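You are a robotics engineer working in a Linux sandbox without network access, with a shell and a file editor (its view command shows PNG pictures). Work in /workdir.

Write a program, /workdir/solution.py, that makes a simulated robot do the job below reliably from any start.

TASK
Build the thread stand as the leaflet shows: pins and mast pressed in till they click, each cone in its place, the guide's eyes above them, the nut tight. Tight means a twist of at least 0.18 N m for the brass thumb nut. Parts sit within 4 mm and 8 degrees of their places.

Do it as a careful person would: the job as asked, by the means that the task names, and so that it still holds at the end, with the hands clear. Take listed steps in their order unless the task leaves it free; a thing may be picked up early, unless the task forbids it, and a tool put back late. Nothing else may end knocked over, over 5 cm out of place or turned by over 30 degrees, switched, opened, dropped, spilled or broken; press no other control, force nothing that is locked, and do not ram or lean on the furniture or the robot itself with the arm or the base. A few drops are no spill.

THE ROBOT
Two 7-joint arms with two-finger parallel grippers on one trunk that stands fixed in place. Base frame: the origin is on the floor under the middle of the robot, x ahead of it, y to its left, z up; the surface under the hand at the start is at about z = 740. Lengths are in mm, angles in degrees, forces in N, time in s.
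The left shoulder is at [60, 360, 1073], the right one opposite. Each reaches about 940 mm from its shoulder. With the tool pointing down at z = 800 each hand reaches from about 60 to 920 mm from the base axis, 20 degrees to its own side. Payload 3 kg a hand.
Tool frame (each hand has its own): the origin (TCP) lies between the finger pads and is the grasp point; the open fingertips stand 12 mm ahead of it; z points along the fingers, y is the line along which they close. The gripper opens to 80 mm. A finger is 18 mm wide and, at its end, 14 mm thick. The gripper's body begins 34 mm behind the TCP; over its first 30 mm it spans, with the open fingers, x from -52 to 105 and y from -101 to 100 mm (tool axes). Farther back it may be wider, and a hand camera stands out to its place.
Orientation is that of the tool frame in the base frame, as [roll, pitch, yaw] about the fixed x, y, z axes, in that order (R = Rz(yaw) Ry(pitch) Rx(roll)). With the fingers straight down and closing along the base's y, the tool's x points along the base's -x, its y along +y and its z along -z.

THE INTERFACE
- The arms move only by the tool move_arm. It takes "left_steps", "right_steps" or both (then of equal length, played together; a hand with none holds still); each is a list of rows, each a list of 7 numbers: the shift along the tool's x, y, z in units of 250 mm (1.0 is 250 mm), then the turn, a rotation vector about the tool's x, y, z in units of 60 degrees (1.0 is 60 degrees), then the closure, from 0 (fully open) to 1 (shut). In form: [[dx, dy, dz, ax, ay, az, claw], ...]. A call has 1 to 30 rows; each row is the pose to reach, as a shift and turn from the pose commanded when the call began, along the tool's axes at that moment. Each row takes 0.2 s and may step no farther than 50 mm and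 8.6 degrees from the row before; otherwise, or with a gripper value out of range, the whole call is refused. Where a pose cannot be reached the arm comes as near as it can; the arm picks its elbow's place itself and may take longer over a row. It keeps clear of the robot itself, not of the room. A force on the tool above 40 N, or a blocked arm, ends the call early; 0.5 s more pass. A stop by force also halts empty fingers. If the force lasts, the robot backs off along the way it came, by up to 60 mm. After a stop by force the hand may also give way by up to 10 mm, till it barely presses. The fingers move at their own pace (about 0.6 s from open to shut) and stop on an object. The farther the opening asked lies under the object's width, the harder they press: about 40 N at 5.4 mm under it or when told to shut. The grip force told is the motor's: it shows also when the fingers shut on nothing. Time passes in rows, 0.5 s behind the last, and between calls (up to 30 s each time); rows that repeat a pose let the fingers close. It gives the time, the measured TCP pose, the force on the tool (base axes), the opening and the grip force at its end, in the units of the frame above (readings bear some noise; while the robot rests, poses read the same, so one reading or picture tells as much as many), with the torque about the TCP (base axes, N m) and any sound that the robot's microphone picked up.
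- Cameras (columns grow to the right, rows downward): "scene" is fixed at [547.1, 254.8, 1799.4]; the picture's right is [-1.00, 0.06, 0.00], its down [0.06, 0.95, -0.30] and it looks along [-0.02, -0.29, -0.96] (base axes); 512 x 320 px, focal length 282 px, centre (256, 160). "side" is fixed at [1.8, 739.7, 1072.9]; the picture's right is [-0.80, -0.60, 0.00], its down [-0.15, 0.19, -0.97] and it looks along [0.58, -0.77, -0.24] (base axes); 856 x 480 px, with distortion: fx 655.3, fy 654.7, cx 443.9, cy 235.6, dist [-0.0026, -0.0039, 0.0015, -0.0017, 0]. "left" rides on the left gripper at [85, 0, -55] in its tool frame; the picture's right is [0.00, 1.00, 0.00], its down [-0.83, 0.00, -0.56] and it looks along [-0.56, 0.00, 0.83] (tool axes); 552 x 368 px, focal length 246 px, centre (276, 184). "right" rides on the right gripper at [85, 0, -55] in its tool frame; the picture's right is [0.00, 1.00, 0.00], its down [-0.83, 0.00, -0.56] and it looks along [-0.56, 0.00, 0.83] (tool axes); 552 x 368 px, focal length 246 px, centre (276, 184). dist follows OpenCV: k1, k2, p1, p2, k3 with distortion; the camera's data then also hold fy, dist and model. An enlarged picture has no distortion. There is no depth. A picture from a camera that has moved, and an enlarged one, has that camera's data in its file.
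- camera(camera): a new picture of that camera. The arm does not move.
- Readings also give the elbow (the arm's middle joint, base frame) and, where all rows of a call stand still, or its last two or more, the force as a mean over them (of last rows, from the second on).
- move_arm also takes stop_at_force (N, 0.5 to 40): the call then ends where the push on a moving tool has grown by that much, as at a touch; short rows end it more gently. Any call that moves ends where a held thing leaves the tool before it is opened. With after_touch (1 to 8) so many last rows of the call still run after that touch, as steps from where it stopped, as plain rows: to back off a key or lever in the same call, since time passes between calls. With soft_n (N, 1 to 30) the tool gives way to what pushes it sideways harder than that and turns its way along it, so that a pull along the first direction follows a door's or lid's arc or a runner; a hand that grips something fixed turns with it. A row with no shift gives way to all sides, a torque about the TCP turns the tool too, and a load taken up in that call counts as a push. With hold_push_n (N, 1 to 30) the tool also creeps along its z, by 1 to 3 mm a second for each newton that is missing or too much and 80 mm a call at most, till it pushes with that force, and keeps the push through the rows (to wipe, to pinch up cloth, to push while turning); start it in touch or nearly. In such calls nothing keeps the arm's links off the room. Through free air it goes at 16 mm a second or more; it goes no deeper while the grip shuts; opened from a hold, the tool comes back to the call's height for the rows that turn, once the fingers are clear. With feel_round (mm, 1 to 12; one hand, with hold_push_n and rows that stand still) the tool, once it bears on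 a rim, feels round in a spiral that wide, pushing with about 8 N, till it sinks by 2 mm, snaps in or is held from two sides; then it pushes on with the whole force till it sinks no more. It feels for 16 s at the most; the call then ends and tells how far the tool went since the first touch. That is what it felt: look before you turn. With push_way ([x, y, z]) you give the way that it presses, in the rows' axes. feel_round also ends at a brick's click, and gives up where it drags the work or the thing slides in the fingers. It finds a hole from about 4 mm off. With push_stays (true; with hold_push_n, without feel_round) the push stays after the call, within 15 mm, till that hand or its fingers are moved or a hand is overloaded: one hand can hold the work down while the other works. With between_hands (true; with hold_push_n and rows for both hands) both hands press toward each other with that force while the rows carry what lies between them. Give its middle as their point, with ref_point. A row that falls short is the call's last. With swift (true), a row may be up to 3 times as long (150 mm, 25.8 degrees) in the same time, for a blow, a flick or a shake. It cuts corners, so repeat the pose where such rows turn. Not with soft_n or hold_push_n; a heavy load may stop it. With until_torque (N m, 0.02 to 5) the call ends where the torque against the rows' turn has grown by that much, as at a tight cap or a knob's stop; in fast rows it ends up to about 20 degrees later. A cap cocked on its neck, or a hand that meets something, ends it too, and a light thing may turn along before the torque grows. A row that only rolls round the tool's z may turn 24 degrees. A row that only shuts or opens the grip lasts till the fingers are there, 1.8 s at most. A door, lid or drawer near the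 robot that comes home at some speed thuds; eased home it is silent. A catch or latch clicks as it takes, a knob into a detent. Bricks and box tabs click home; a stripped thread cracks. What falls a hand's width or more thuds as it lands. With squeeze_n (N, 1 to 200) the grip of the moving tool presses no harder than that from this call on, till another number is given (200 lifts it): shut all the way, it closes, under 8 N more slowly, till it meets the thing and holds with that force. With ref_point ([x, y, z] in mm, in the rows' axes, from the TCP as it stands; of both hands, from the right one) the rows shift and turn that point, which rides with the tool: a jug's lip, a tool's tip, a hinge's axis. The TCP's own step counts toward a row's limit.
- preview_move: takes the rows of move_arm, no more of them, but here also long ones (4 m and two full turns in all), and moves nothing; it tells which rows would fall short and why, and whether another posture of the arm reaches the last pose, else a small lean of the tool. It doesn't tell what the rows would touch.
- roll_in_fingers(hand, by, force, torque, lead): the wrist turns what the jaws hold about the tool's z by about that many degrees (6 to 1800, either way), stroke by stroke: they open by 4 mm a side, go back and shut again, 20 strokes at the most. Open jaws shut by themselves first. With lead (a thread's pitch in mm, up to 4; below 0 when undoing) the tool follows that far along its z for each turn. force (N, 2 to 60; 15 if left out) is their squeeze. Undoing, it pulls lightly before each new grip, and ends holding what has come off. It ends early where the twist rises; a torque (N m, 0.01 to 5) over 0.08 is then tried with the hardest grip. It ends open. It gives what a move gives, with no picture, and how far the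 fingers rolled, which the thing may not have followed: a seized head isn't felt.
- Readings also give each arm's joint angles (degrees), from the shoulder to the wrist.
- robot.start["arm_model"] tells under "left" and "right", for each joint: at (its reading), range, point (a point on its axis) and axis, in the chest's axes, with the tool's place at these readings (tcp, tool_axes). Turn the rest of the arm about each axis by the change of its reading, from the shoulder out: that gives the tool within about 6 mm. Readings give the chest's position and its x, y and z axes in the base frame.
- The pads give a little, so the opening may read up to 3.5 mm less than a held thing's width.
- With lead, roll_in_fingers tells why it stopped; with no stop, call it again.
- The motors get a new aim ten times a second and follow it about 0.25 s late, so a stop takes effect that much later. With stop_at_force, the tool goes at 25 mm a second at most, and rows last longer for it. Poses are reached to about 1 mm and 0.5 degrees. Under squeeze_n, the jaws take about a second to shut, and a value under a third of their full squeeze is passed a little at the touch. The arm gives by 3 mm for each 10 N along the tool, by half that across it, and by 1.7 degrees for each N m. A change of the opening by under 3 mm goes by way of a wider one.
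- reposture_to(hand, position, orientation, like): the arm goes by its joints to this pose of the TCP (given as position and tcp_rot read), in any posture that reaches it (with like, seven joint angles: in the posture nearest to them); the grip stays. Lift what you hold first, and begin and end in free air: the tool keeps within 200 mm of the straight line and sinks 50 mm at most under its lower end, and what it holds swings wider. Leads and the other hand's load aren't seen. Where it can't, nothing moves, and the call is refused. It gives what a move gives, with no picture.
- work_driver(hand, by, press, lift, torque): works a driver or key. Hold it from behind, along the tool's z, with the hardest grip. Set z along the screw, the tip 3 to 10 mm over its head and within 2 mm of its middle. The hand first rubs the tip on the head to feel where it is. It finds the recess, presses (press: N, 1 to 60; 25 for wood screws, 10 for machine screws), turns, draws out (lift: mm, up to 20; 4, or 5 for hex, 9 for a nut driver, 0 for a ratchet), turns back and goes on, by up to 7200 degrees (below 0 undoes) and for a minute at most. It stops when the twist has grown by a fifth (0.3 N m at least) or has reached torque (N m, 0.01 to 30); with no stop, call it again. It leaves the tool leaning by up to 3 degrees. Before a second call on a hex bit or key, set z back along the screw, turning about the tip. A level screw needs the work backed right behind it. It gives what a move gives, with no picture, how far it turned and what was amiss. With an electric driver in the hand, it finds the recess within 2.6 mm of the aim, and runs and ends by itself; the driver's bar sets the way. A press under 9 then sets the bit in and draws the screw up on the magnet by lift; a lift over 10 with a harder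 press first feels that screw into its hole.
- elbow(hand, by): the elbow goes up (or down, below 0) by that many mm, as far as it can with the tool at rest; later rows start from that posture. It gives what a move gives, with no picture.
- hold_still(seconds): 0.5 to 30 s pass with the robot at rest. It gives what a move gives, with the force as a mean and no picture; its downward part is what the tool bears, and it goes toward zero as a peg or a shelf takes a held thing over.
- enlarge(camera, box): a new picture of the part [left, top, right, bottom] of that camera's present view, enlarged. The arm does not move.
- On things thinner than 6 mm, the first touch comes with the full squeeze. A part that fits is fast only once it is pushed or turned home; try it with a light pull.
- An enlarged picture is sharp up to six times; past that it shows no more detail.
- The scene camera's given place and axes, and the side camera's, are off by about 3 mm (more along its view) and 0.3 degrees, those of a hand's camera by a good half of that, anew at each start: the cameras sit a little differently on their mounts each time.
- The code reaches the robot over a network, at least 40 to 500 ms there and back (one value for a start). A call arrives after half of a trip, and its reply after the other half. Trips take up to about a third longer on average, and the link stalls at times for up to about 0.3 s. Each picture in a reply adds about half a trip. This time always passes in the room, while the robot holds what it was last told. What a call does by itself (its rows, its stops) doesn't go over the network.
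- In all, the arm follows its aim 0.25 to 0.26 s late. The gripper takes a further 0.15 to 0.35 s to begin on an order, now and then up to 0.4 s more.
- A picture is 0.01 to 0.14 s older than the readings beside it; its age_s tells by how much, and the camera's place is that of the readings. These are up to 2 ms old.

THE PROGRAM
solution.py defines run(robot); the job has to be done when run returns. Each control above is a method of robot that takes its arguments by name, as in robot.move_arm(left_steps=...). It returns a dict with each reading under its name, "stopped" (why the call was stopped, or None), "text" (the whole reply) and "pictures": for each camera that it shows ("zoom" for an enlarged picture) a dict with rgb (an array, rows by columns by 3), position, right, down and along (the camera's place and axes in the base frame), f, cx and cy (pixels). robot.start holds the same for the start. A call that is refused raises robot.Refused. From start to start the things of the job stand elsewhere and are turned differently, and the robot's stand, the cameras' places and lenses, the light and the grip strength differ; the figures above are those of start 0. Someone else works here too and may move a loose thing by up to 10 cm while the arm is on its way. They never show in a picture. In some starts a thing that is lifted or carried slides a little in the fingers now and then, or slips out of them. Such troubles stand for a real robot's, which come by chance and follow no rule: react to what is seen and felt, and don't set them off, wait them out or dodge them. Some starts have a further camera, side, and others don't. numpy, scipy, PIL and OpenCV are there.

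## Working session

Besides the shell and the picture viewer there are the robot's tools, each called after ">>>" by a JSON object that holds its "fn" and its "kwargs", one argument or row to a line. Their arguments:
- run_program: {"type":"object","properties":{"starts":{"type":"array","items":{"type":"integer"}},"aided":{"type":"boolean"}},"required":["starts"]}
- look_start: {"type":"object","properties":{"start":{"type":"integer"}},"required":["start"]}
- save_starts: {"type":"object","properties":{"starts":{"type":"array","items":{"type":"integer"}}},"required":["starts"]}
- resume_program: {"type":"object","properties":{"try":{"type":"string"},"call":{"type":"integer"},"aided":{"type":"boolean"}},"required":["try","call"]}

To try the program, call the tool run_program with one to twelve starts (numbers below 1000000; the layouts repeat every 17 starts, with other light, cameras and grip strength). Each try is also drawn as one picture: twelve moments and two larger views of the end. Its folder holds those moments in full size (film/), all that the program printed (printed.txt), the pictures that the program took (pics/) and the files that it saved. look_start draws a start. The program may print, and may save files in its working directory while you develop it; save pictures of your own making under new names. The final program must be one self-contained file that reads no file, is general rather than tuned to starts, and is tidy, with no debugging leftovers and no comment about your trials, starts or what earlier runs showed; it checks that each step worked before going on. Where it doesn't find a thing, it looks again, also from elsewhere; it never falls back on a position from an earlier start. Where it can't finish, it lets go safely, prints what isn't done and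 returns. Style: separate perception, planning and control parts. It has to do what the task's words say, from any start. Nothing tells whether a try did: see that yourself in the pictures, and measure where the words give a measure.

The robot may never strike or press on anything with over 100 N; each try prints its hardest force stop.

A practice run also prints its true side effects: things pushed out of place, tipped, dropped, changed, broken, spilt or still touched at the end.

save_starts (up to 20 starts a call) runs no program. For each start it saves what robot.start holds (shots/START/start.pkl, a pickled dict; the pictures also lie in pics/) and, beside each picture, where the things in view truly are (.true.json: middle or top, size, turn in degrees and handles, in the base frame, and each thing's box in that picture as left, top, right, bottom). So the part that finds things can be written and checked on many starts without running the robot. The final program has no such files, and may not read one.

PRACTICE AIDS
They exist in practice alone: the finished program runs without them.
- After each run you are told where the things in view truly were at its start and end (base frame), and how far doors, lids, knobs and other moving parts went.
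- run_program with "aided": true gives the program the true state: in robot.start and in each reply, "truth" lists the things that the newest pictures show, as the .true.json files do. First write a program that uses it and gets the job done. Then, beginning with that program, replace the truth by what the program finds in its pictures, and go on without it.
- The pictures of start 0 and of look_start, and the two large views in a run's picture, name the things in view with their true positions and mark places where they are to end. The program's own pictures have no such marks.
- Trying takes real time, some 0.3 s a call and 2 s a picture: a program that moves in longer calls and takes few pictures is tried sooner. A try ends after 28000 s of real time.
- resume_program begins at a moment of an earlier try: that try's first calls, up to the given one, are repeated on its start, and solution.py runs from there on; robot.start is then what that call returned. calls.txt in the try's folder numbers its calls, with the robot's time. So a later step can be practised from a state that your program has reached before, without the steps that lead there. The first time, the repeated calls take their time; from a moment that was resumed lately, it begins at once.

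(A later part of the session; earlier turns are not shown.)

```bash
cd /workdir; cat > ov.py <<'E'
import json,glob,pickle
from PIL import Image
for s in range(17):
    t=json.load(open(f'shots/{s}/pics/000_scene.true.json'))['things']
    st=pickle.load(open(f'shots/{s}/start.pkl','rb'))
    print('---',s,st['left_position'],st['left_tcp_rot'],st['right_position'],st['right_tcp_rot'],st['chest position'],{k:(v['rgb'].shape,v['f'],v['position'].tolist()) for k,v in st['pictures'].items() if k in('scene','side')})
    for o in sorted(t,key=lambda o:o['name']): print('   ',o['name'],o['centre'],o['size'],o['yaw'],o['tilt'],o['foot_top_z'][0])
E
python3 ov.py
python3 - <<'E'
from PIL import Image
for k,rng in enumerate([range(0,6),range(6,12),range(12,17)]):
    W=Image.new('RGB',(2*1024,3*640))
    for i,s in enumerate(rng):
        im=Image.open(f'/workdir/shots/{s}/pics/000_scene.png').resize((1024,640),Image.BICUBIC)
        W.paste(im,((i%2)*1024,(i//2)*640))
    W.save(f'/workdir/pics/scenes{k}.png')
E
```

```text
--- 0 [528.3, 185.3, 1003.1] [-180.0, 0.0, -180.0] [523.8, -258.8, 1055.4] [180.0, 0.0, 180.0] [0.1, -0.3, 1072.9] {'scene': ((320, 512, 3), 282.3, [547.1, 254.8, 1799.4]), 'side': ((480, 856, 3), 655.3, [1.8, 739.7, 1072.9])}
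    blue thread cone [622.0, -364.0, 800.0] [56.0, 56.0, 102.0] 178.0 0 749.0
    brass thumb nut [321.0, -122.0, 752.0] [28.0, 28.0, 14.0] 124.0 48 733.0
    grey cone disc [386.0, 294.0, 753.0] [56.0, 56.0, 8.0] -179.0 0 749.0
    grey cone disc [578.0, 150.0, 753.0] [56.0, 56.0, 8.0] 165.0 0 749.0
    grey cone disc [497.0, 358.0, 744.0] [56.0, 56.0, 8.0] 72.0 0 740.0
    red thread cone [362.0, -257.0, 800.0] [56.0, 56.0, 102.0] -15.0 0 749.0
    square mast [378.0, 144.0, 769.0] [12.0, 12.0, 282.0] 115.0 90 763.0
    steel spool pin [648.0, 260.0, 804.0] [8.0, 8.0, 100.0] -90.0 0 754.0
    steel spool pin [648.0, 220.0, 804.0] [8.0, 8.0, 100.0] -90.0 0 754.0
    steel spool pin [648.0, 180.0, 804.0] [8.0, 8.0, 100.0] -90.0 0 754.0
    thread guide [413.0, -115.0, 754.0] [190.0, 83.0, 10.0] -90.0 0 749.0
    thread stand base [573.0, -50.0, 771.0] [250.0, 125.0, 44.0] -90.0 0 749.0
    white cone insert [573.0, -229.0, 768.0] [31.0, 29.0, 38.0] 165.0 0 749.0
    white cone insert [390.0, -473.0, 759.0] [31.0, 29.0, 38.0] -90.0 0 740.0
    white cone insert [346.0, -358.0, 768.0] [31.0, 29.0, 38.0] 33.0 0 749.0
    yellow thread cone [760.0, 20.0, 788.0] [56.0, 56.0, 102.0] -153.0 52 729.0
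--- 1 [495.5, 167.6, 1041.6] [180.0, 0.0, 180.0] [562.8, -349.4, 1087.9] [180.0, 0.0, -180.0] [0.1, 0.1, 1073.0] {'scene': ((320, 512, 3), 378.6, [404.2, 321.2, 2235.4]), 'side': ((480, 856, 3), 482.4, [276.2, 795.6, 1532.1])}
    blue thread cone [374.0, -309.0, 800.0] [56.0, 56.0, 102.0] -120.0 0 749.0
    brass thumb nut [538.0, -317.0, 752.0] [28.0, 28.0, 14.0] 152.0 48 733.0
    grey cone disc [658.0, 436.0, 749.0] [56.0, 56.0, 8.0] -3.0 10 740.0
    grey cone disc [533.0, 268.0, 753.0] [56.0, 56.0, 8.0] 29.0 0 749.0
    grey cone disc [421.0, 477.0, 744.0] [56.0, 56.0, 8.0] 144.0 0 740.0
    red thread cone [617.0, -400.0, 763.0] [56.0, 56.0, 102.0] -159.0 96 723.0
    square mast [378.0, 244.0, 769.0] [12.0, 12.0, 282.0] 127.0 90 763.0
    steel spool pin [648.0, 360.0, 804.0] [8.0, 8.0, 100.0] -90.0 0 754.0
    steel spool pin [648.0, 320.0, 804.0] [8.0, 8.0, 100.0] -90.0 0 754.0
    steel spool pin [648.0, 280.0, 804.0] [8.0, 8.0, 100.0] -90.0 0 754.0
    thread guide [384.0, -36.0, 754.0] [190.0, 83.0, 10.0] -118.0 0 749.0
    thread stand base [606.0, 78.0, 771.0] [250.0, 125.0, 44.0] 95.0 0 749.0
    white cone insert [559.0, -113.0, 768.0] [31.0, 29.0, 38.0] -80.0 0 749.0
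    white cone insert [455.0, -340.0, 753.0] [31.0, 29.0, 38.0] -165.0 95 732.0
    white cone insert [757.0, -206.0, 759.0] [31.0, 29.0, 38.0] 32.0 0 740.0
    yellow thread cone [578.0, -189.0, 800.0] [56.0, 56.0, 102.0] 138.0 0 749.0
--- 2 [650.1, 159.9, 1016.8] [-180.0, 0.0, -180.0] [559.7, -279.1, 1040.8] [180.0, 0.0, 180.0] [0.2, -0.1, 1072.8] {'scene': ((320, 512, 3), 436.1, [112.0, -18.0, 1809.2]), 'side': ((480, 856, 3), 542.3, [342.0, 675.1, 1538.3])}
    blue thread cone [474.0, -442.0, 763.0] [56.0, 56.0, 102.0] 169.0 96 718.0
    brass thumb nut [449.0, 70.0, 756.0] [28.0, 28.0, 14.0] -49.0 0 749.0
    grey cone disc [497.0, 392.0, 744.0] [56.0, 56.0, 8.0] -83.0 0 740.0
    grey cone disc [509.0, 292.0, 753.0] [56.0, 56.0, 8.0] 89.0 0 749.0
    grey cone disc [412.0, 347.0, 753.0] [56.0, 56.0, 8.0] 61.0 0 749.0
    red thread cone [366.0, -217.0, 800.0] [56.0, 56.0, 102.0] -166.0 0 749.0
    square mast [328.0, 194.0, 769.0] [12.0, 12.0, 282.0] 134.0 90 763.0
    steel spool pin [598.0, 310.0, 804.0] [8.0, 8.0, 100.0] -90.0 0 754.0
    steel spool pin [598.0, 270.0, 804.0] [8.0, 8.0, 100.0] -90.0 0 754.0
    steel spool pin [598.0, 230.0, 804.0] [8.0, 8.0, 100.0] -90.0 0 754.0
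    thread guide [363.0, -65.0, 754.0] [190.0, 83.0, 10.0] -90.0 0 749.0
    thread stand base [593.0, -21.0, 771.0] [250.0, 125.0, 44.0] 92.0 0 749.0
    white cone insert [466.0, -33.0, 768.0] [31.0, 29.0, 38.0] -154.0 0 749.0
    white cone insert [282.0, -226.0, 768.0] [31.0, 29.0, 38.0] -80.0 0 749.0
    white cone insert [316.0, -390.0, 753.0] [31.0, 29.0, 38.0] 161.0 95 732.0
    yellow thread cone [728.0, -206.0, 763.0] [56.0, 56.0, 102.0] 96.0 97 718.0
--- 3 [506.3, 302.6, 1028.9] [-180.0, 0.0, -180.0] [600.7, -275.5, 1082.0] [180.0, 0.0, -180.0] [-0.0, 0.0, 1072.9] {'scene': ((320, 512, 3), 346.7, [262.1, -110.6, 1799.7]), 'side': ((480, 856, 3), 561.9, [886.1, 715.5, 1572.5])}
    blue thread cone [683.0, 51.0, 800.0] [56.0, 56.0, 102.0] 171.0 0 749.0
    brass thumb nut [419.0, -289.0, 747.0] [28.0, 28.0, 14.0] -66.0 0 740.0
    grey cone disc [442.0, 548.0, 744.0] [56.0, 56.0, 8.0] 11.0 0 740.0
    grey cone disc [526.0, 300.0, 753.0] [56.0, 56.0, 8.0] -12.0 0 749.0
    grey cone disc [550.0, 425.0, 753.0] [56.0, 56.0, 8.0] -133.0 0 749.0
    red thread cone [548.0, -124.0, 800.0] [56.0, 56.0, 102.0] -118.0 0 749.0
    square mast [378.0, 294.0, 769.0] [12.0, 12.0, 282.0] 110.0 90 763.0
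    steel spool pin [648.0, 410.0, 804.0] [8.0, 8.0, 100.0] -90.0 0 754.0
    steel spool pin [648.0, 370.0, 804.0] [8.0, 8.0, 100.0] -90.0 0 754.0
    steel spool pin [648.0, 330.0, 804.0] [8.0, 8.0, 100.0] -90.0 0 754.0
    thread guide [399.0, 78.0, 754.0] [190.0, 83.0, 10.0] -93.0 0 749.0
    thread stand base [549.0, 121.0, 771.0] [250.0, 125.0, 44.0] 89.0 0 749.0
    white cone insert [615.0, -246.0, 768.0] [31.0, 29.0, 38.0] -180.0 0 749.0
    white cone insert [396.0, -206.0, 768.0] [31.0, 29.0, 38.0] -134.0 0 749.0
    white cone insert [659.0, -93.0, 768.0] [31.0, 29.0, 38.0] -19.0 0 749.0
    yellow thread cone [381.0, -77.0, 800.0] [56.0, 56.0, 102.0] 91.0 0 749.0
--- 4 [544.3, 305.5, 1000.7] [180.0, 0.0, -180.0] [565.6, -109.6, 1009.6] [180.0, 0.0, 180.0] [0.1, 0.1, 1073.0] {'scene': ((320, 512, 3), 439.6, [6.9, 361.7, 2162.4]), 'side': ((480, 856, 3), 566.2, [64.6, 886.6, 1439.4])}
    blue thread cone [497.0, -114.0, 800.0] [56.0, 56.0, 102.0] 9.0 0 749.0
    brass thumb nut [271.0, 148.0, 752.0] [28.0, 28.0, 14.0] 103.0 49 734.0
    grey cone disc [417.0, 289.0, 753.0] [56.0, 56.0, 8.0] 32.0 0 749.0
    grey cone disc [580.0, 547.0, 744.0] [56.0, 56.0, 8.0] -140.0 0 740.0
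    grey cone disc [376.0, 469.0, 751.0] [56.0, 56.0, 8.0] 47.0 15 737.0
    red thread cone [416.0, -170.0, 800.0] [56.0, 56.0, 102.0] -105.0 0 749.0
    square mast [328.0, 294.0, 769.0] [12.0, 12.0, 282.0] 118.0 90 763.0
    steel spool pin [598.0, 410.0, 804.0] [8.0, 8.0, 100.0] -90.0 0 754.0
    steel spool pin [598.0, 370.0, 804.0] [8.0, 8.0, 100.0] -90.0 0 754.0
    steel spool pin [598.0, 330.0, 804.0] [8.0, 8.0, 100.0] -90.0 0 754.0
    thread guide [362.0, 35.0, 754.0] [190.0, 83.0, 10.0] -90.0 0 749.0
    thread stand base [523.0, 100.0, 771.0] [250.0, 125.0, 44.0] -90.0 0 749.0
    white cone insert [259.0, 68.0, 763.0] [31.0, 29.0, 38.0] 61.0 19 738.0
    white cone insert [657.0, -276.0, 763.0] [31.0, 29.0, 38.0] -89.0 19 739.0
    white cone insert [379.0, -276.0, 763.0] [31.0, 29.0, 38.0] 78.0 20 739.0
    yellow thread cone [639.0, -29.0, 800.0] [56.0, 56.0, 102.0] -74.0 0 749.0
--- 5 [478.9, 76.9, 990.9] [-180.0, 0.0, -180.0] [529.3, -326.2, 1048.8] [180.0, 0.0, -180.0] [0.1, -0.0, 1073.0] {'scene': ((320, 512, 3), 347.3, [722.1, 126.1, 1829.4]), 'side': ((480, 856, 3), 551.3, [133.8, 668.5, 1374.5])}
    blue thread cone [793.0, -312.0, 763.0] [56.0, 56.0, 102.0] 103.0 96 723.0
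    brass thumb nut [508.0, -433.0, 747.0] [28.0, 28.0, 14.0] 83.0 0 740.0
    grey cone disc [837.0, 245.0, 744.0] [56.0, 56.0, 8.0] -132.0 0 740.0
    grey cone disc [657.0, 392.0, 744.0] [56.0, 56.0, 8.0] 9.0 0 740.0
    grey cone disc [714.0, 157.0, 750.0] [56.0, 56.0, 8.0] -74.0 12 738.0
    red thread cone [686.0, -116.0, 800.0] [56.0, 56.0, 102.0] 72.0 0 749.0
    square mast [378.0, 194.0, 769.0] [12.0, 12.0, 282.0] 119.0 90 763.0
    steel spool pin [648.0, 310.0, 804.0] [8.0, 8.0, 100.0] -90.0 0 754.0
    steel spool pin [648.0, 270.0, 804.0] [8.0, 8.0, 100.0] -90.0 0 754.0
    steel spool pin [648.0, 230.0, 804.0] [8.0, 8.0, 100.0] -90.0 0 754.0
    thread guide [380.0, -108.0, 754.0] [190.0, 83.0, 10.0] 35.0 0 749.0
    thread stand base [573.0, 0.0, 771.0] [250.0, 125.0, 44.0] -90.0 0 749.0
    white cone insert [623.0, -354.0, 768.0] [31.0, 29.0, 38.0] 173.0 0 749.0
    white cone insert [472.0, 92.0, 768.0] [31.0, 29.0, 38.0] -56.0 0 749.0
    white cone insert [565.0, -180.0, 768.0] [31.0, 29.0, 38.0] 4.0 0 749.0
    yellow thread cone [474.0, -243.0, 800.0] [56.0, 56.0, 102.0] 78.0 0 749.0
--- 6 [591.0, 188.7, 1043.8] [180.0, 0.0, -180.0] [598.3, -280.5, 1051.6] [-180.0, 0.0, -179.9] [0.1, 0.1, 1073.1] {'scene': ((320, 512, 3), 439.6, [69.7, 226.6, 2198.4]), 'side': ((480, 856, 3), 535.1, [202.9, 834.5, 1518.8])}
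    blue thread cone [662.0, -212.0, 800.0] [56.0, 56.0, 102.0] -54.0 0 749.0
    brass thumb nut [332.0, -61.0, 756.0] [28.0, 28.0, 14.0] 111.0 0 749.0
    grey cone disc [597.0, 489.0, 744.0] [56.0, 56.0, 8.0] 127.0 0 740.0
    grey cone disc [727.0, 357.0, 744.0] [56.0, 56.0, 8.0] 0.0 0 740.0
    grey cone disc [762.0, 464.0, 744.0] [56.0, 56.0, 8.0] 75.0 0 740.0
    red thread cone [335.0, -237.0, 800.0] [56.0, 56.0, 102.0] 176.0 0 749.0
    square mast [378.0, 294.0, 769.0] [12.0, 12.0, 282.0] 125.0 90 763.0
    steel spool pin [648.0, 410.0, 804.0] [8.0, 8.0, 100.0] -90.0 0 754.0
    steel spool pin [648.0, 370.0, 804.0] [8.0, 8.0, 100.0] -90.0 0 754.0
    steel spool pin [648.0, 330.0, 804.0] [8.0, 8.0, 100.0] -90.0 0 754.0
    thread guide [412.0, 35.0, 754.0] [190.0, 83.0, 10.0] -90.0 0 749.0
    thread stand base [612.0, 77.0, 771.0] [250.0, 125.0, 44.0] 106.0 0 749.0
    white cone insert [523.0, -121.0, 768.0] [31.0, 29.0, 38.0] -45.0 0 749.0
    white cone insert [527.0, -332.0, 759.0] [31.0, 29.0, 38.0] -75.0 0 740.0
    white cone insert [440.0, -136.0, 768.0] [31.0, 29.0, 38.0] -74.0 0 749.0
    yellow thread cone [638.0, -110.0, 800.0] [56.0, 56.0, 102.0] -90.0 0 749.0
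--- 7 [576.7, 175.7, 1030.1] [180.0, 0.0, 180.0] [482.3, -338.1, 1040.1] [-180.0, 0.0, -180.0] [-0.0, -0.2, 1072.9] {'scene': ((320, 512, 3), 285.1, [559.5, -262.3, 1812.5]), 'side': ((480, 856, 3), 659.5, [33.3, 935.4, 1417.7])}
    blue thread cone [682.0, -44.0, 800.0] [56.0, 56.0, 102.0] -95.0 0 749.0
    brass thumb nut [426.0, -35.0, 756.0] [28.0, 28.0, 14.0] -3.0 0 749.0
    grey cone disc [527.0, 251.0, 753.0] [56.0, 56.0, 8.0] 149.0 0 749.0
    grey cone disc [556.0, 130.0, 753.0] [56.0, 56.0, 8.0] -69.0 0 749.0
    grey cone disc [445.0, 104.0, 753.0] [56.0, 56.0, 8.0] -158.0 0 749.0
    red thread cone [508.0, -310.0, 800.0] [56.0, 56.0, 102.0] 64.0 0 749.0
    square mast [378.0, 144.0, 769.0] [12.0, 12.0, 282.0] 121.0 90 763.0
    steel spool pin [648.0, 260.0, 804.0] [8.0, 8.0, 100.0] -90.0 0 754.0
    steel spool pin [648.0, 220.0, 804.0] [8.0, 8.0, 100.0] -90.0 0 754.0
    steel spool pin [648.0, 180.0, 804.0] [8.0, 8.0, 100.0] -90.0 0 754.0
    thread guide [393.0, -171.0, 754.0] [190.0, 83.0, 10.0] 95.0 0 749.0
    thread stand base [573.0, -50.0, 771.0] [250.0, 125.0, 44.0] -90.0 0 749.0
    white cone insert [679.0, -347.0, 768.0] [31.0, 29.0, 38.0] -44.0 0 749.0
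    white cone insert [549.0, -489.0, 759.0] [31.0, 29.0, 38.0] -43.0 0 740.0
    white cone insert [681.0, -155.0, 768.0] [31.0, 29.0, 38.0] -13.0 0 749.0
    yellow thread cone [616.0, -267.0, 800.0] [56.0, 56.0, 102.0] 74.0 0 749.0
--- 8 [682.3, 130.1, 1033.2] [180.0, 0.0, -180.0] [530.2, -336.5, 1039.3] [180.0, 0.0, 180.0] [0.1, 0.1, 1073.2] {'scene': ((320, 512, 3), 277.1, [461.1, 225.6, 1846.8]), 'side': ((480, 856, 3), 471.4, [242.9, 780.0, 1448.5])}
    blue thread cone [536.0, -366.0, 791.0] [56.0, 56.0, 102.0] 42.0 0 740.0
    brass thumb nut [273.0, -205.0, 756.0] [28.0, 28.0, 14.0] -62.0 0 749.0
    grey cone disc [489.0, 459.0, 744.0] [56.0, 56.0, 8.0] -112.0 0 740.0
    grey cone disc [732.0, 323.0, 744.0] [56.0, 56.0, 8.0] 163.0 0 740.0
    grey cone disc [373.0, 409.0, 753.0] [56.0, 56.0, 8.0] 81.0 0 749.0
    red thread cone [706.0, -288.0, 791.0] [56.0, 56.0, 102.0] -74.0 0 740.0
    square mast [334.0, 258.0, 769.0] [12.0, 12.0, 282.0] 131.0 90 763.0
    steel spool pin [608.0, 365.0, 804.0] [8.0, 8.0, 100.0] -92.0 0 754.0
    steel spool pin [607.0, 325.0, 804.0] [8.0, 8.0, 100.0] -92.0 0 754.0
    steel spool pin [605.0, 285.0, 804.0] [8.0, 8.0, 100.0] -92.0 0 754.0
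    thread guide [346.0, 55.0, 754.0] [190.0, 83.0, 10.0] 38.0 0 749.0
    thread stand base [577.0, 98.0, 771.0] [250.0, 125.0, 44.0] -76.0 0 749.0
    white cone insert [676.0, -115.0, 759.0] [31.0, 29.0, 38.0] 92.0 0 740.0
    white cone insert [425.0, -265.0, 768.0] [31.0, 29.0, 38.0] 105.0 0 749.0
    white cone insert [445.0, -372.0, 759.0] [31.0, 29.0, 38.0] 9.0 0 740.0
    yellow thread cone [355.0, -176.0, 800.0] [56.0, 56.0, 102.0] 44.0 0 749.0
--- 9 [589.0, 177.9, 1024.2] [-180.0, 0.0, -180.0] [483.9, -313.0, 1006.5] [180.0, 0.0, -180.0] [0.2, 0.1, 1073.0] {'scene': ((320, 512, 3), 333.0, [739.3, -19.6, 1841.1]), 'side': ((480, 856, 3), 555.5, [377.0, 746.7, 1475.3])}
    blue thread cone [435.0, -248.0, 800.0] [56.0, 56.0, 102.0] -170.0 0 749.0
    brass thumb nut [468.0, -416.0, 747.0] [28.0, 28.0, 14.0] 161.0 0 740.0
    grey cone disc [503.0, 200.0, 753.0] [56.0, 56.0, 8.0] 162.0 0 749.0
    grey cone disc [758.0, 36.0, 751.0] [56.0, 56.0, 8.0] 129.0 14 737.0
    grey cone disc [692.0, 400.0, 744.0] [56.0, 56.0, 8.0] -51.0 0 740.0
    red thread cone [818.0, -170.0, 785.0] [56.0, 56.0, 102.0] 73.0 59 725.0
    square mast [428.0, 194.0, 769.0] [12.0, 12.0, 282.0] 116.0 90 763.0
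    steel spool pin [698.0, 310.0, 804.0] [8.0, 8.0, 100.0] -90.0 0 754.0
    steel spool pin [698.0, 270.0, 804.0] [8.0, 8.0, 100.0] -90.0 0 754.0
    steel spool pin [698.0, 230.0, 804.0] [8.0, 8.0, 100.0] -90.0 0 754.0
    thread guide [434.0, -33.0, 754.0] [190.0, 83.0, 10.0] 98.0 0 749.0
    thread stand base [623.0, 0.0, 771.0] [250.0, 125.0, 44.0] -90.0 0 749.0
    white cone insert [644.0, -406.0, 759.0] [31.0, 29.0, 38.0] 117.0 0 740.0
    white cone insert [517.0, -13.0, 768.0] [31.0, 29.0, 38.0] 94.0 0 749.0
    white cone insert [362.0, -276.0, 763.0] [31.0, 29.0, 38.0] 146.0 20 738.0
    yellow thread cone [642.0, -218.0, 800.0] [56.0, 56.0, 102.0] -15.0 0 749.0
--- 10 [607.9, 252.6, 996.6] [180.0, 0.0, 180.0] [474.2, -197.8, 1022.3] [-180.0, 0.0, 180.0] [-0.0, 0.0, 1073.0] {'scene': ((320, 512, 3), 426.5, [959.2, 122.3, 1797.9]), 'side': ((480, 856, 3), 659.5, [282.9, 373.2, 2125.3])}
    blue thread cone [733.0, -76.0, 800.0] [56.0, 56.0, 102.0] 91.0 0 749.0
    brass thumb nut [422.0, -52.0, 752.0] [28.0, 28.0, 14.0] -88.0 48 737.0
    grey cone disc [822.0, 386.0, 749.0] [56.0, 56.0, 8.0] -51.0 10 738.0
    grey cone disc [793.0, 44.0, 753.0] [56.0, 56.0, 8.0] -136.0 0 749.0
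    grey cone disc [485.0, 462.0, 752.0] [56.0, 56.0, 8.0] -158.0 18 737.0
    red thread cone [640.0, -108.0, 800.0] [56.0, 56.0, 102.0] -100.0 0 749.0
    square mast [478.0, 294.0, 769.0] [12.0, 12.0, 282.0] 120.0 90 763.0
    steel spool pin [748.0, 410.0, 804.0] [8.0, 8.0, 100.0] -90.0 0 754.0
    steel spool pin [748.0, 370.0, 804.0] [8.0, 8.0, 100.0] -90.0 0 754.0
    steel spool pin [748.0, 330.0, 804.0] [8.0, 8.0, 100.0] -90.0 0 754.0
    thread guide [514.0, 45.0, 754.0] [190.0, 83.0, 10.0] 87.0 0 749.0
    thread stand base [673.0, 100.0, 771.0] [250.0, 125.0, 44.0] -90.0 0 749.0
    white cone insert [544.0, -122.0, 768.0] [31.0, 29.0, 38.0] -105.0 0 749.0
    white cone insert [817.0, -101.0, 763.0] [31.0, 29.0, 38.0] 148.0 18 738.0
    white cone insert [834.0, -193.0, 759.0] [31.0, 29.0, 38.0] -84.0 0 740.0
    yellow thread cone [506.0, -286.0, 791.0] [56.0, 56.0, 102.0] -71.0 0 740.0
--- 11 [560.9, 189.5, 1078.2] [-180.0, 0.0, 180.0] [510.8, -269.4, 1064.0] [-180.0, 0.0, -179.9] [-0.1, 0.1, 1073.0] {'scene': ((320, 512, 3), 389.7, [840.1, 140.2, 1832.7]), 'side': ((480, 856, 3), 620.1, [-15.5, 678.4, 1502.8])}
    blue thread cone [592.0, -258.0, 800.0] [56.0, 56.0, 102.0] -73.0 0 749.0
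    brass thumb nut [398.0, -267.0, 752.0] [28.0, 28.0, 14.0] 111.0 44 735.0
    grey cone disc [594.0, 523.0, 744.0] [56.0, 56.0, 8.0] -22.0 0 740.0
    grey cone disc [740.0, 390.0, 744.0] [56.0, 56.0, 8.0] 123.0 0 740.0
    grey cone disc [493.0, 418.0, 753.0] [56.0, 56.0, 8.0] -147.0 0 749.0
    red thread cone [493.0, -300.0, 791.0] [56.0, 56.0, 102.0] 167.0 0 740.0
    square mast [328.0, 294.0, 769.0] [12.0, 12.0, 282.0] 112.0 90 763.0
    steel spool pin [598.0, 410.0, 804.0] [8.0, 8.0, 100.0] -90.0 0 754.0
    steel spool pin [598.0, 370.0, 804.0] [8.0, 8.0, 100.0] -90.0 0 754.0
    steel spool pin [598.0, 330.0, 804.0] [8.0, 8.0, 100.0] -90.0 0 754.0
    thread guide [362.0, 35.0, 754.0] [190.0, 83.0, 10.0] -90.0 0 749.0
    thread stand base [504.0, 66.0, 771.0] [250.0, 125.0, 44.0] -83.0 0 749.0
    white cone insert [693.0, -200.0, 759.0] [31.0, 29.0, 38.0] -30.0 0 740.0
    white cone insert [627.0, 25.0, 768.0] [31.0, 29.0, 38.0] -25.0 0 749.0
    white cone insert [303.0, -207.0, 768.0] [31.0, 29.0, 38.0] 142.0 0 749.0
    yellow thread cone [521.0, -121.0, 800.0] [56.0, 56.0, 102.0] -11.0 0 749.0
--- 12 [580.5, 302.0, 1023.5] [-180.0, 0.0, -180.0] [565.5, -245.0, 1066.6] [-180.0, 0.0, -179.9] [-0.2, 0.2, 1073.1] {'scene': ((320, 512, 3), 439.6, [870.5, 303.9, 2130.8]), 'side': ((480, 856, 3), 659.5, [164.9, 18.3, 1803.2])}
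    blue thread cone [707.0, 98.0, 775.0] [56.0, 56.0, 102.0] -83.0 76 730.0
    brass thumb nut [513.0, -134.0, 756.0] [28.0, 28.0, 14.0] 153.0 0 749.0
    grey cone disc [447.0, 359.0, 753.0] [56.0, 56.0, 8.0] -114.0 0 749.0
    grey cone disc [396.0, 476.0, 751.0] [56.0, 56.0, 8.0] -101.0 15 739.0
    grey cone disc [674.0, 453.0, 744.0] [56.0, 56.0, 8.0] -36.0 0 740.0
    red thread cone [529.0, -330.0, 791.0] [56.0, 56.0, 102.0] -144.0 0 740.0
    square mast [321.0, 300.0, 769.0] [12.0, 12.0, 282.0] 119.0 90 763.0
    steel spool pin [589.0, 420.0, 804.0] [8.0, 8.0, 100.0] -89.0 0 754.0
    steel spool pin [590.0, 380.0, 804.0] [8.0, 8.0, 100.0] -89.0 0 754.0
    steel spool pin [590.0, 340.0, 804.0] [8.0, 8.0, 100.0] -89.0 0 754.0
    thread guide [318.0, 34.0, 754.0] [190.0, 83.0, 10.0] 153.0 0 749.0
    thread stand base [519.0, 109.0, 771.0] [250.0, 125.0, 44.0] -89.0 0 749.0
    white cone insert [661.0, 19.0, 763.0] [31.0, 29.0, 38.0] -157.0 22 738.0
    white cone insert [395.0, -304.0, 759.0] [31.0, 29.0, 38.0] 125.0 0 740.0
    white cone insert [651.0, -285.0, 759.0] [31.0, 29.0, 38.0] -102.0 0 740.0
    yellow thread cone [714.0, -230.0, 791.0] [56.0, 56.0, 102.0] -179.0 0 740.0
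--- 13 [508.7, 133.1, 1041.7] [-180.0, 0.0, -180.0] [455.4, -331.7, 1046.0] [-180.0, 0.0, 180.0] [0.0, 0.1, 1072.9] {'scene': ((320, 512, 3), 327.8, [768.3, 179.6, 1823.7]), 'side': ((480, 856, 3), 659.5, [183.2, 129.5, 2159.1])}
    blue thread cone [580.0, -257.0, 800.0] [56.0, 56.0, 102.0] 161.0 0 749.0
    brass thumb nut [517.0, -179.0, 756.0] [28.0, 28.0, 14.0] -139.0 0 749.0
    grey cone disc [464.0, 356.0, 753.0] [56.0, 56.0, 8.0] 120.0 0 749.0
    grey cone disc [716.0, 60.0, 749.0] [56.0, 56.0, 8.0] 80.0 11 739.0
    grey cone disc [459.0, 450.0, 749.0] [56.0, 56.0, 8.0] -2.0 10 740.0
    red thread cone [585.0, -364.0, 791.0] [56.0, 56.0, 102.0] -96.0 0 740.0
    square mast [381.0, 263.0, 769.0] [12.0, 12.0, 282.0] 117.0 90 763.0
    steel spool pin [653.0, 374.0, 804.0] [8.0, 8.0, 100.0] -91.0 0 754.0
    steel spool pin [652.0, 334.0, 804.0] [8.0, 8.0, 100.0] -91.0 0 754.0
    steel spool pin [651.0, 294.0, 804.0] [8.0, 8.0, 100.0] -91.0 0 754.0
    thread guide [410.0, 3.0, 754.0] [190.0, 83.0, 10.0] -91.0 0 749.0
    thread stand base [572.0, 65.0, 771.0] [250.0, 125.0, 44.0] -91.0 0 749.0
    white cone insert [430.0, -153.0, 768.0] [31.0, 29.0, 38.0] -33.0 0 749.0
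    white cone insert [670.0, -13.0, 768.0] [31.0, 29.0, 38.0] -4.0 0 749.0
    white cone insert [330.0, -171.0, 768.0] [31.0, 29.0, 38.0] 12.0 0 749.0
    yellow thread cone [495.0, -364.0, 791.0] [56.0, 56.0, 102.0] 82.0 0 740.0
--- 14 [502.1, 181.9, 1038.6] [-180.0, 0.0, -180.0] [488.4, -280.8, 1000.4] [-180.0, 0.0, -180.0] [0.0, 0.0, 1073.0] {'scene': ((320, 512, 3), 439.6, [154.3, 150.8, 2180.3]), 'side': ((480, 856, 3), 659.5, [-145.9, 1416.6, 1815.5])}
    blue thread cone [828.0, -246.0, 763.0] [56.0, 56.0, 102.0] -85.0 97 718.0
    brass thumb nut [450.0, -239.0, 756.0] [28.0, 28.0, 14.0] 69.0 0 749.0
    grey cone disc [675.0, 482.0, 749.0] [56.0, 56.0, 8.0] -168.0 11 739.0
    grey cone disc [555.0, 330.0, 753.0] [56.0, 56.0, 8.0] 89.0 0 749.0
    grey cone disc [473.0, 536.0, 744.0] [56.0, 56.0, 8.0] 73.0 0 740.0
    red thread cone [539.0, -206.0, 800.0] [56.0, 56.0, 102.0] 36.0 0 749.0
    square mast [428.0, 294.0, 769.0] [12.0, 12.0, 282.0] 128.0 90 763.0
    steel spool pin [698.0, 410.0, 804.0] [8.0, 8.0, 100.0] -90.0 0 754.0
    steel spool pin [698.0, 370.0, 804.0] [8.0, 8.0, 100.0] -90.0 0 754.0
    steel spool pin [698.0, 330.0, 804.0] [8.0, 8.0, 100.0] -90.0 0 754.0
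    thread guide [442.0, -12.0, 754.0] [190.0, 83.0, 10.0] 127.0 0 749.0
    thread stand base [656.0, 132.0, 771.0] [250.0, 125.0, 44.0] 93.0 0 749.0
    white cone insert [674.0, -287.0, 759.0] [31.0, 29.0, 38.0] -135.0 0 740.0
    white cone insert [687.0, -48.0, 768.0] [31.0, 29.0, 38.0] -158.0 0 749.0
    white cone insert [551.0, -290.0, 759.0] [31.0, 29.0, 38.0] -178.0 0 740.0
    yellow thread cone [634.0, -111.0, 800.0] [56.0, 56.0, 102.0] 1.0 0 749.0
--- 15 [664.8, 198.5, 1054.8] [180.0, 0.0, -180.0] [504.9, -332.5, 1091.4] [180.0, 0.0, 180.0] [0.0, -0.1, 1073.0] {'scene': ((320, 512, 3), 439.6, [291.2, -28.4, 1866.3]), 'side': ((480, 856, 3), 493.4, [460.9, 706.3, 1560.3])}
    blue thread cone [352.0, -335.0, 800.0] [56.0, 56.0, 102.0] -86.0 0 749.0
    brass thumb nut [503.0, -359.0, 752.0] [28.0, 28.0, 14.0] -153.0 43 733.0
    grey cone disc [672.0, 277.0, 751.0] [56.0, 56.0, 8.0] -171.0 15 739.0
    grey cone disc [455.0, 291.0, 753.0] [56.0, 56.0, 8.0] -131.0 0 749.0
    grey cone disc [506.0, 394.0, 749.0] [56.0, 56.0, 8.0] -127.0 10 738.0
    red thread cone [496.0, -177.0, 800.0] [56.0, 56.0, 102.0] 126.0 0 749.0
    square mast [342.0, 207.0, 769.0] [12.0, 12.0, 282.0] 124.0 90 763.0
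    steel spool pin [614.0, 316.0, 804.0] [8.0, 8.0, 100.0] -91.0 0 754.0
    steel spool pin [613.0, 276.0, 804.0] [8.0, 8.0, 100.0] -91.0 0 754.0
    steel spool pin [612.0, 236.0, 804.0] [8.0, 8.0, 100.0] -91.0 0 754.0
    thread guide [370.0, -53.0, 754.0] [190.0, 83.0, 10.0] -91.0 0 749.0
    thread stand base [558.0, 10.0, 771.0] [250.0, 125.0, 44.0] 133.0 0 749.0
    white cone insert [577.0, -283.0, 768.0] [31.0, 29.0, 38.0] 111.0 0 749.0
    white cone insert [269.0, -122.0, 759.0] [31.0, 29.0, 38.0] 53.0 0 740.0
    white cone insert [398.0, -410.0, 759.0] [31.0, 29.0, 38.0] -45.0 0 740.0
    yellow thread cone [601.0, -180.0, 800.0] [56.0, 56.0, 102.0] -133.0 0 749.0
--- 16 [526.4, 202.8, 1019.9] [180.0, 0.0, 180.0] [512.6, -265.9, 1002.4] [180.0, 0.0, -180.0] [-0.1, -0.0, 1072.9] {'scene': ((320, 512, 3), 359.3, [487.8, 230.0, 2237.7]), 'side': ((480, 856, 3), 607.3, [307.1, 1000.2, 1859.1])}
    blue thread cone [787.0, -175.0, 763.0] [56.0, 56.0, 102.0] 103.0 96 718.0
    brass thumb nut [527.0, -133.0, 756.0] [28.0, 28.0, 14.0] 85.0 0 749.0
    grey cone disc [514.0, 528.0, 744.0] [56.0, 56.0, 8.0] 107.0 0 740.0
    grey cone disc [453.0, 237.0, 753.0] [56.0, 56.0, 8.0] 144.0 0 749.0
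    grey cone disc [466.0, 349.0, 753.0] [56.0, 56.0, 8.0] -75.0 0 749.0
    red thread cone [479.0, -338.0, 791.0] [56.0, 56.0, 102.0] 11.0 0 740.0
    square mast [378.0, 294.0, 769.0] [12.0, 12.0, 282.0] 119.0 90 763.0
    steel spool pin [648.0, 410.0, 804.0] [8.0, 8.0, 100.0] -90.0 0 754.0
    steel spool pin [648.0, 370.0, 804.0] [8.0, 8.0, 100.0] -90.0 0 754.0
    steel spool pin [648.0, 330.0, 804.0] [8.0, 8.0, 100.0] -90.0 0 754.0
    thread guide [388.0, 82.0, 754.0] [190.0, 83.0, 10.0] 33.0 0 749.0
    thread stand base [573.0, 100.0, 771.0] [250.0, 125.0, 44.0] -90.0 0 749.0
    white cone insert [404.0, -134.0, 768.0] [31.0, 29.0, 38.0] -161.0 0 749.0
    white cone insert [358.0, -199.0, 768.0] [31.0, 29.0, 38.0] -130.0 0 749.0
    white cone insert [728.0, -69.0, 753.0] [31.0, 29.0, 38.0] -75.0 95 732.0
    yellow thread cone [693.0, 12.0, 800.0] [56.0, 56.0, 102.0] 178.0 0 749.0
```

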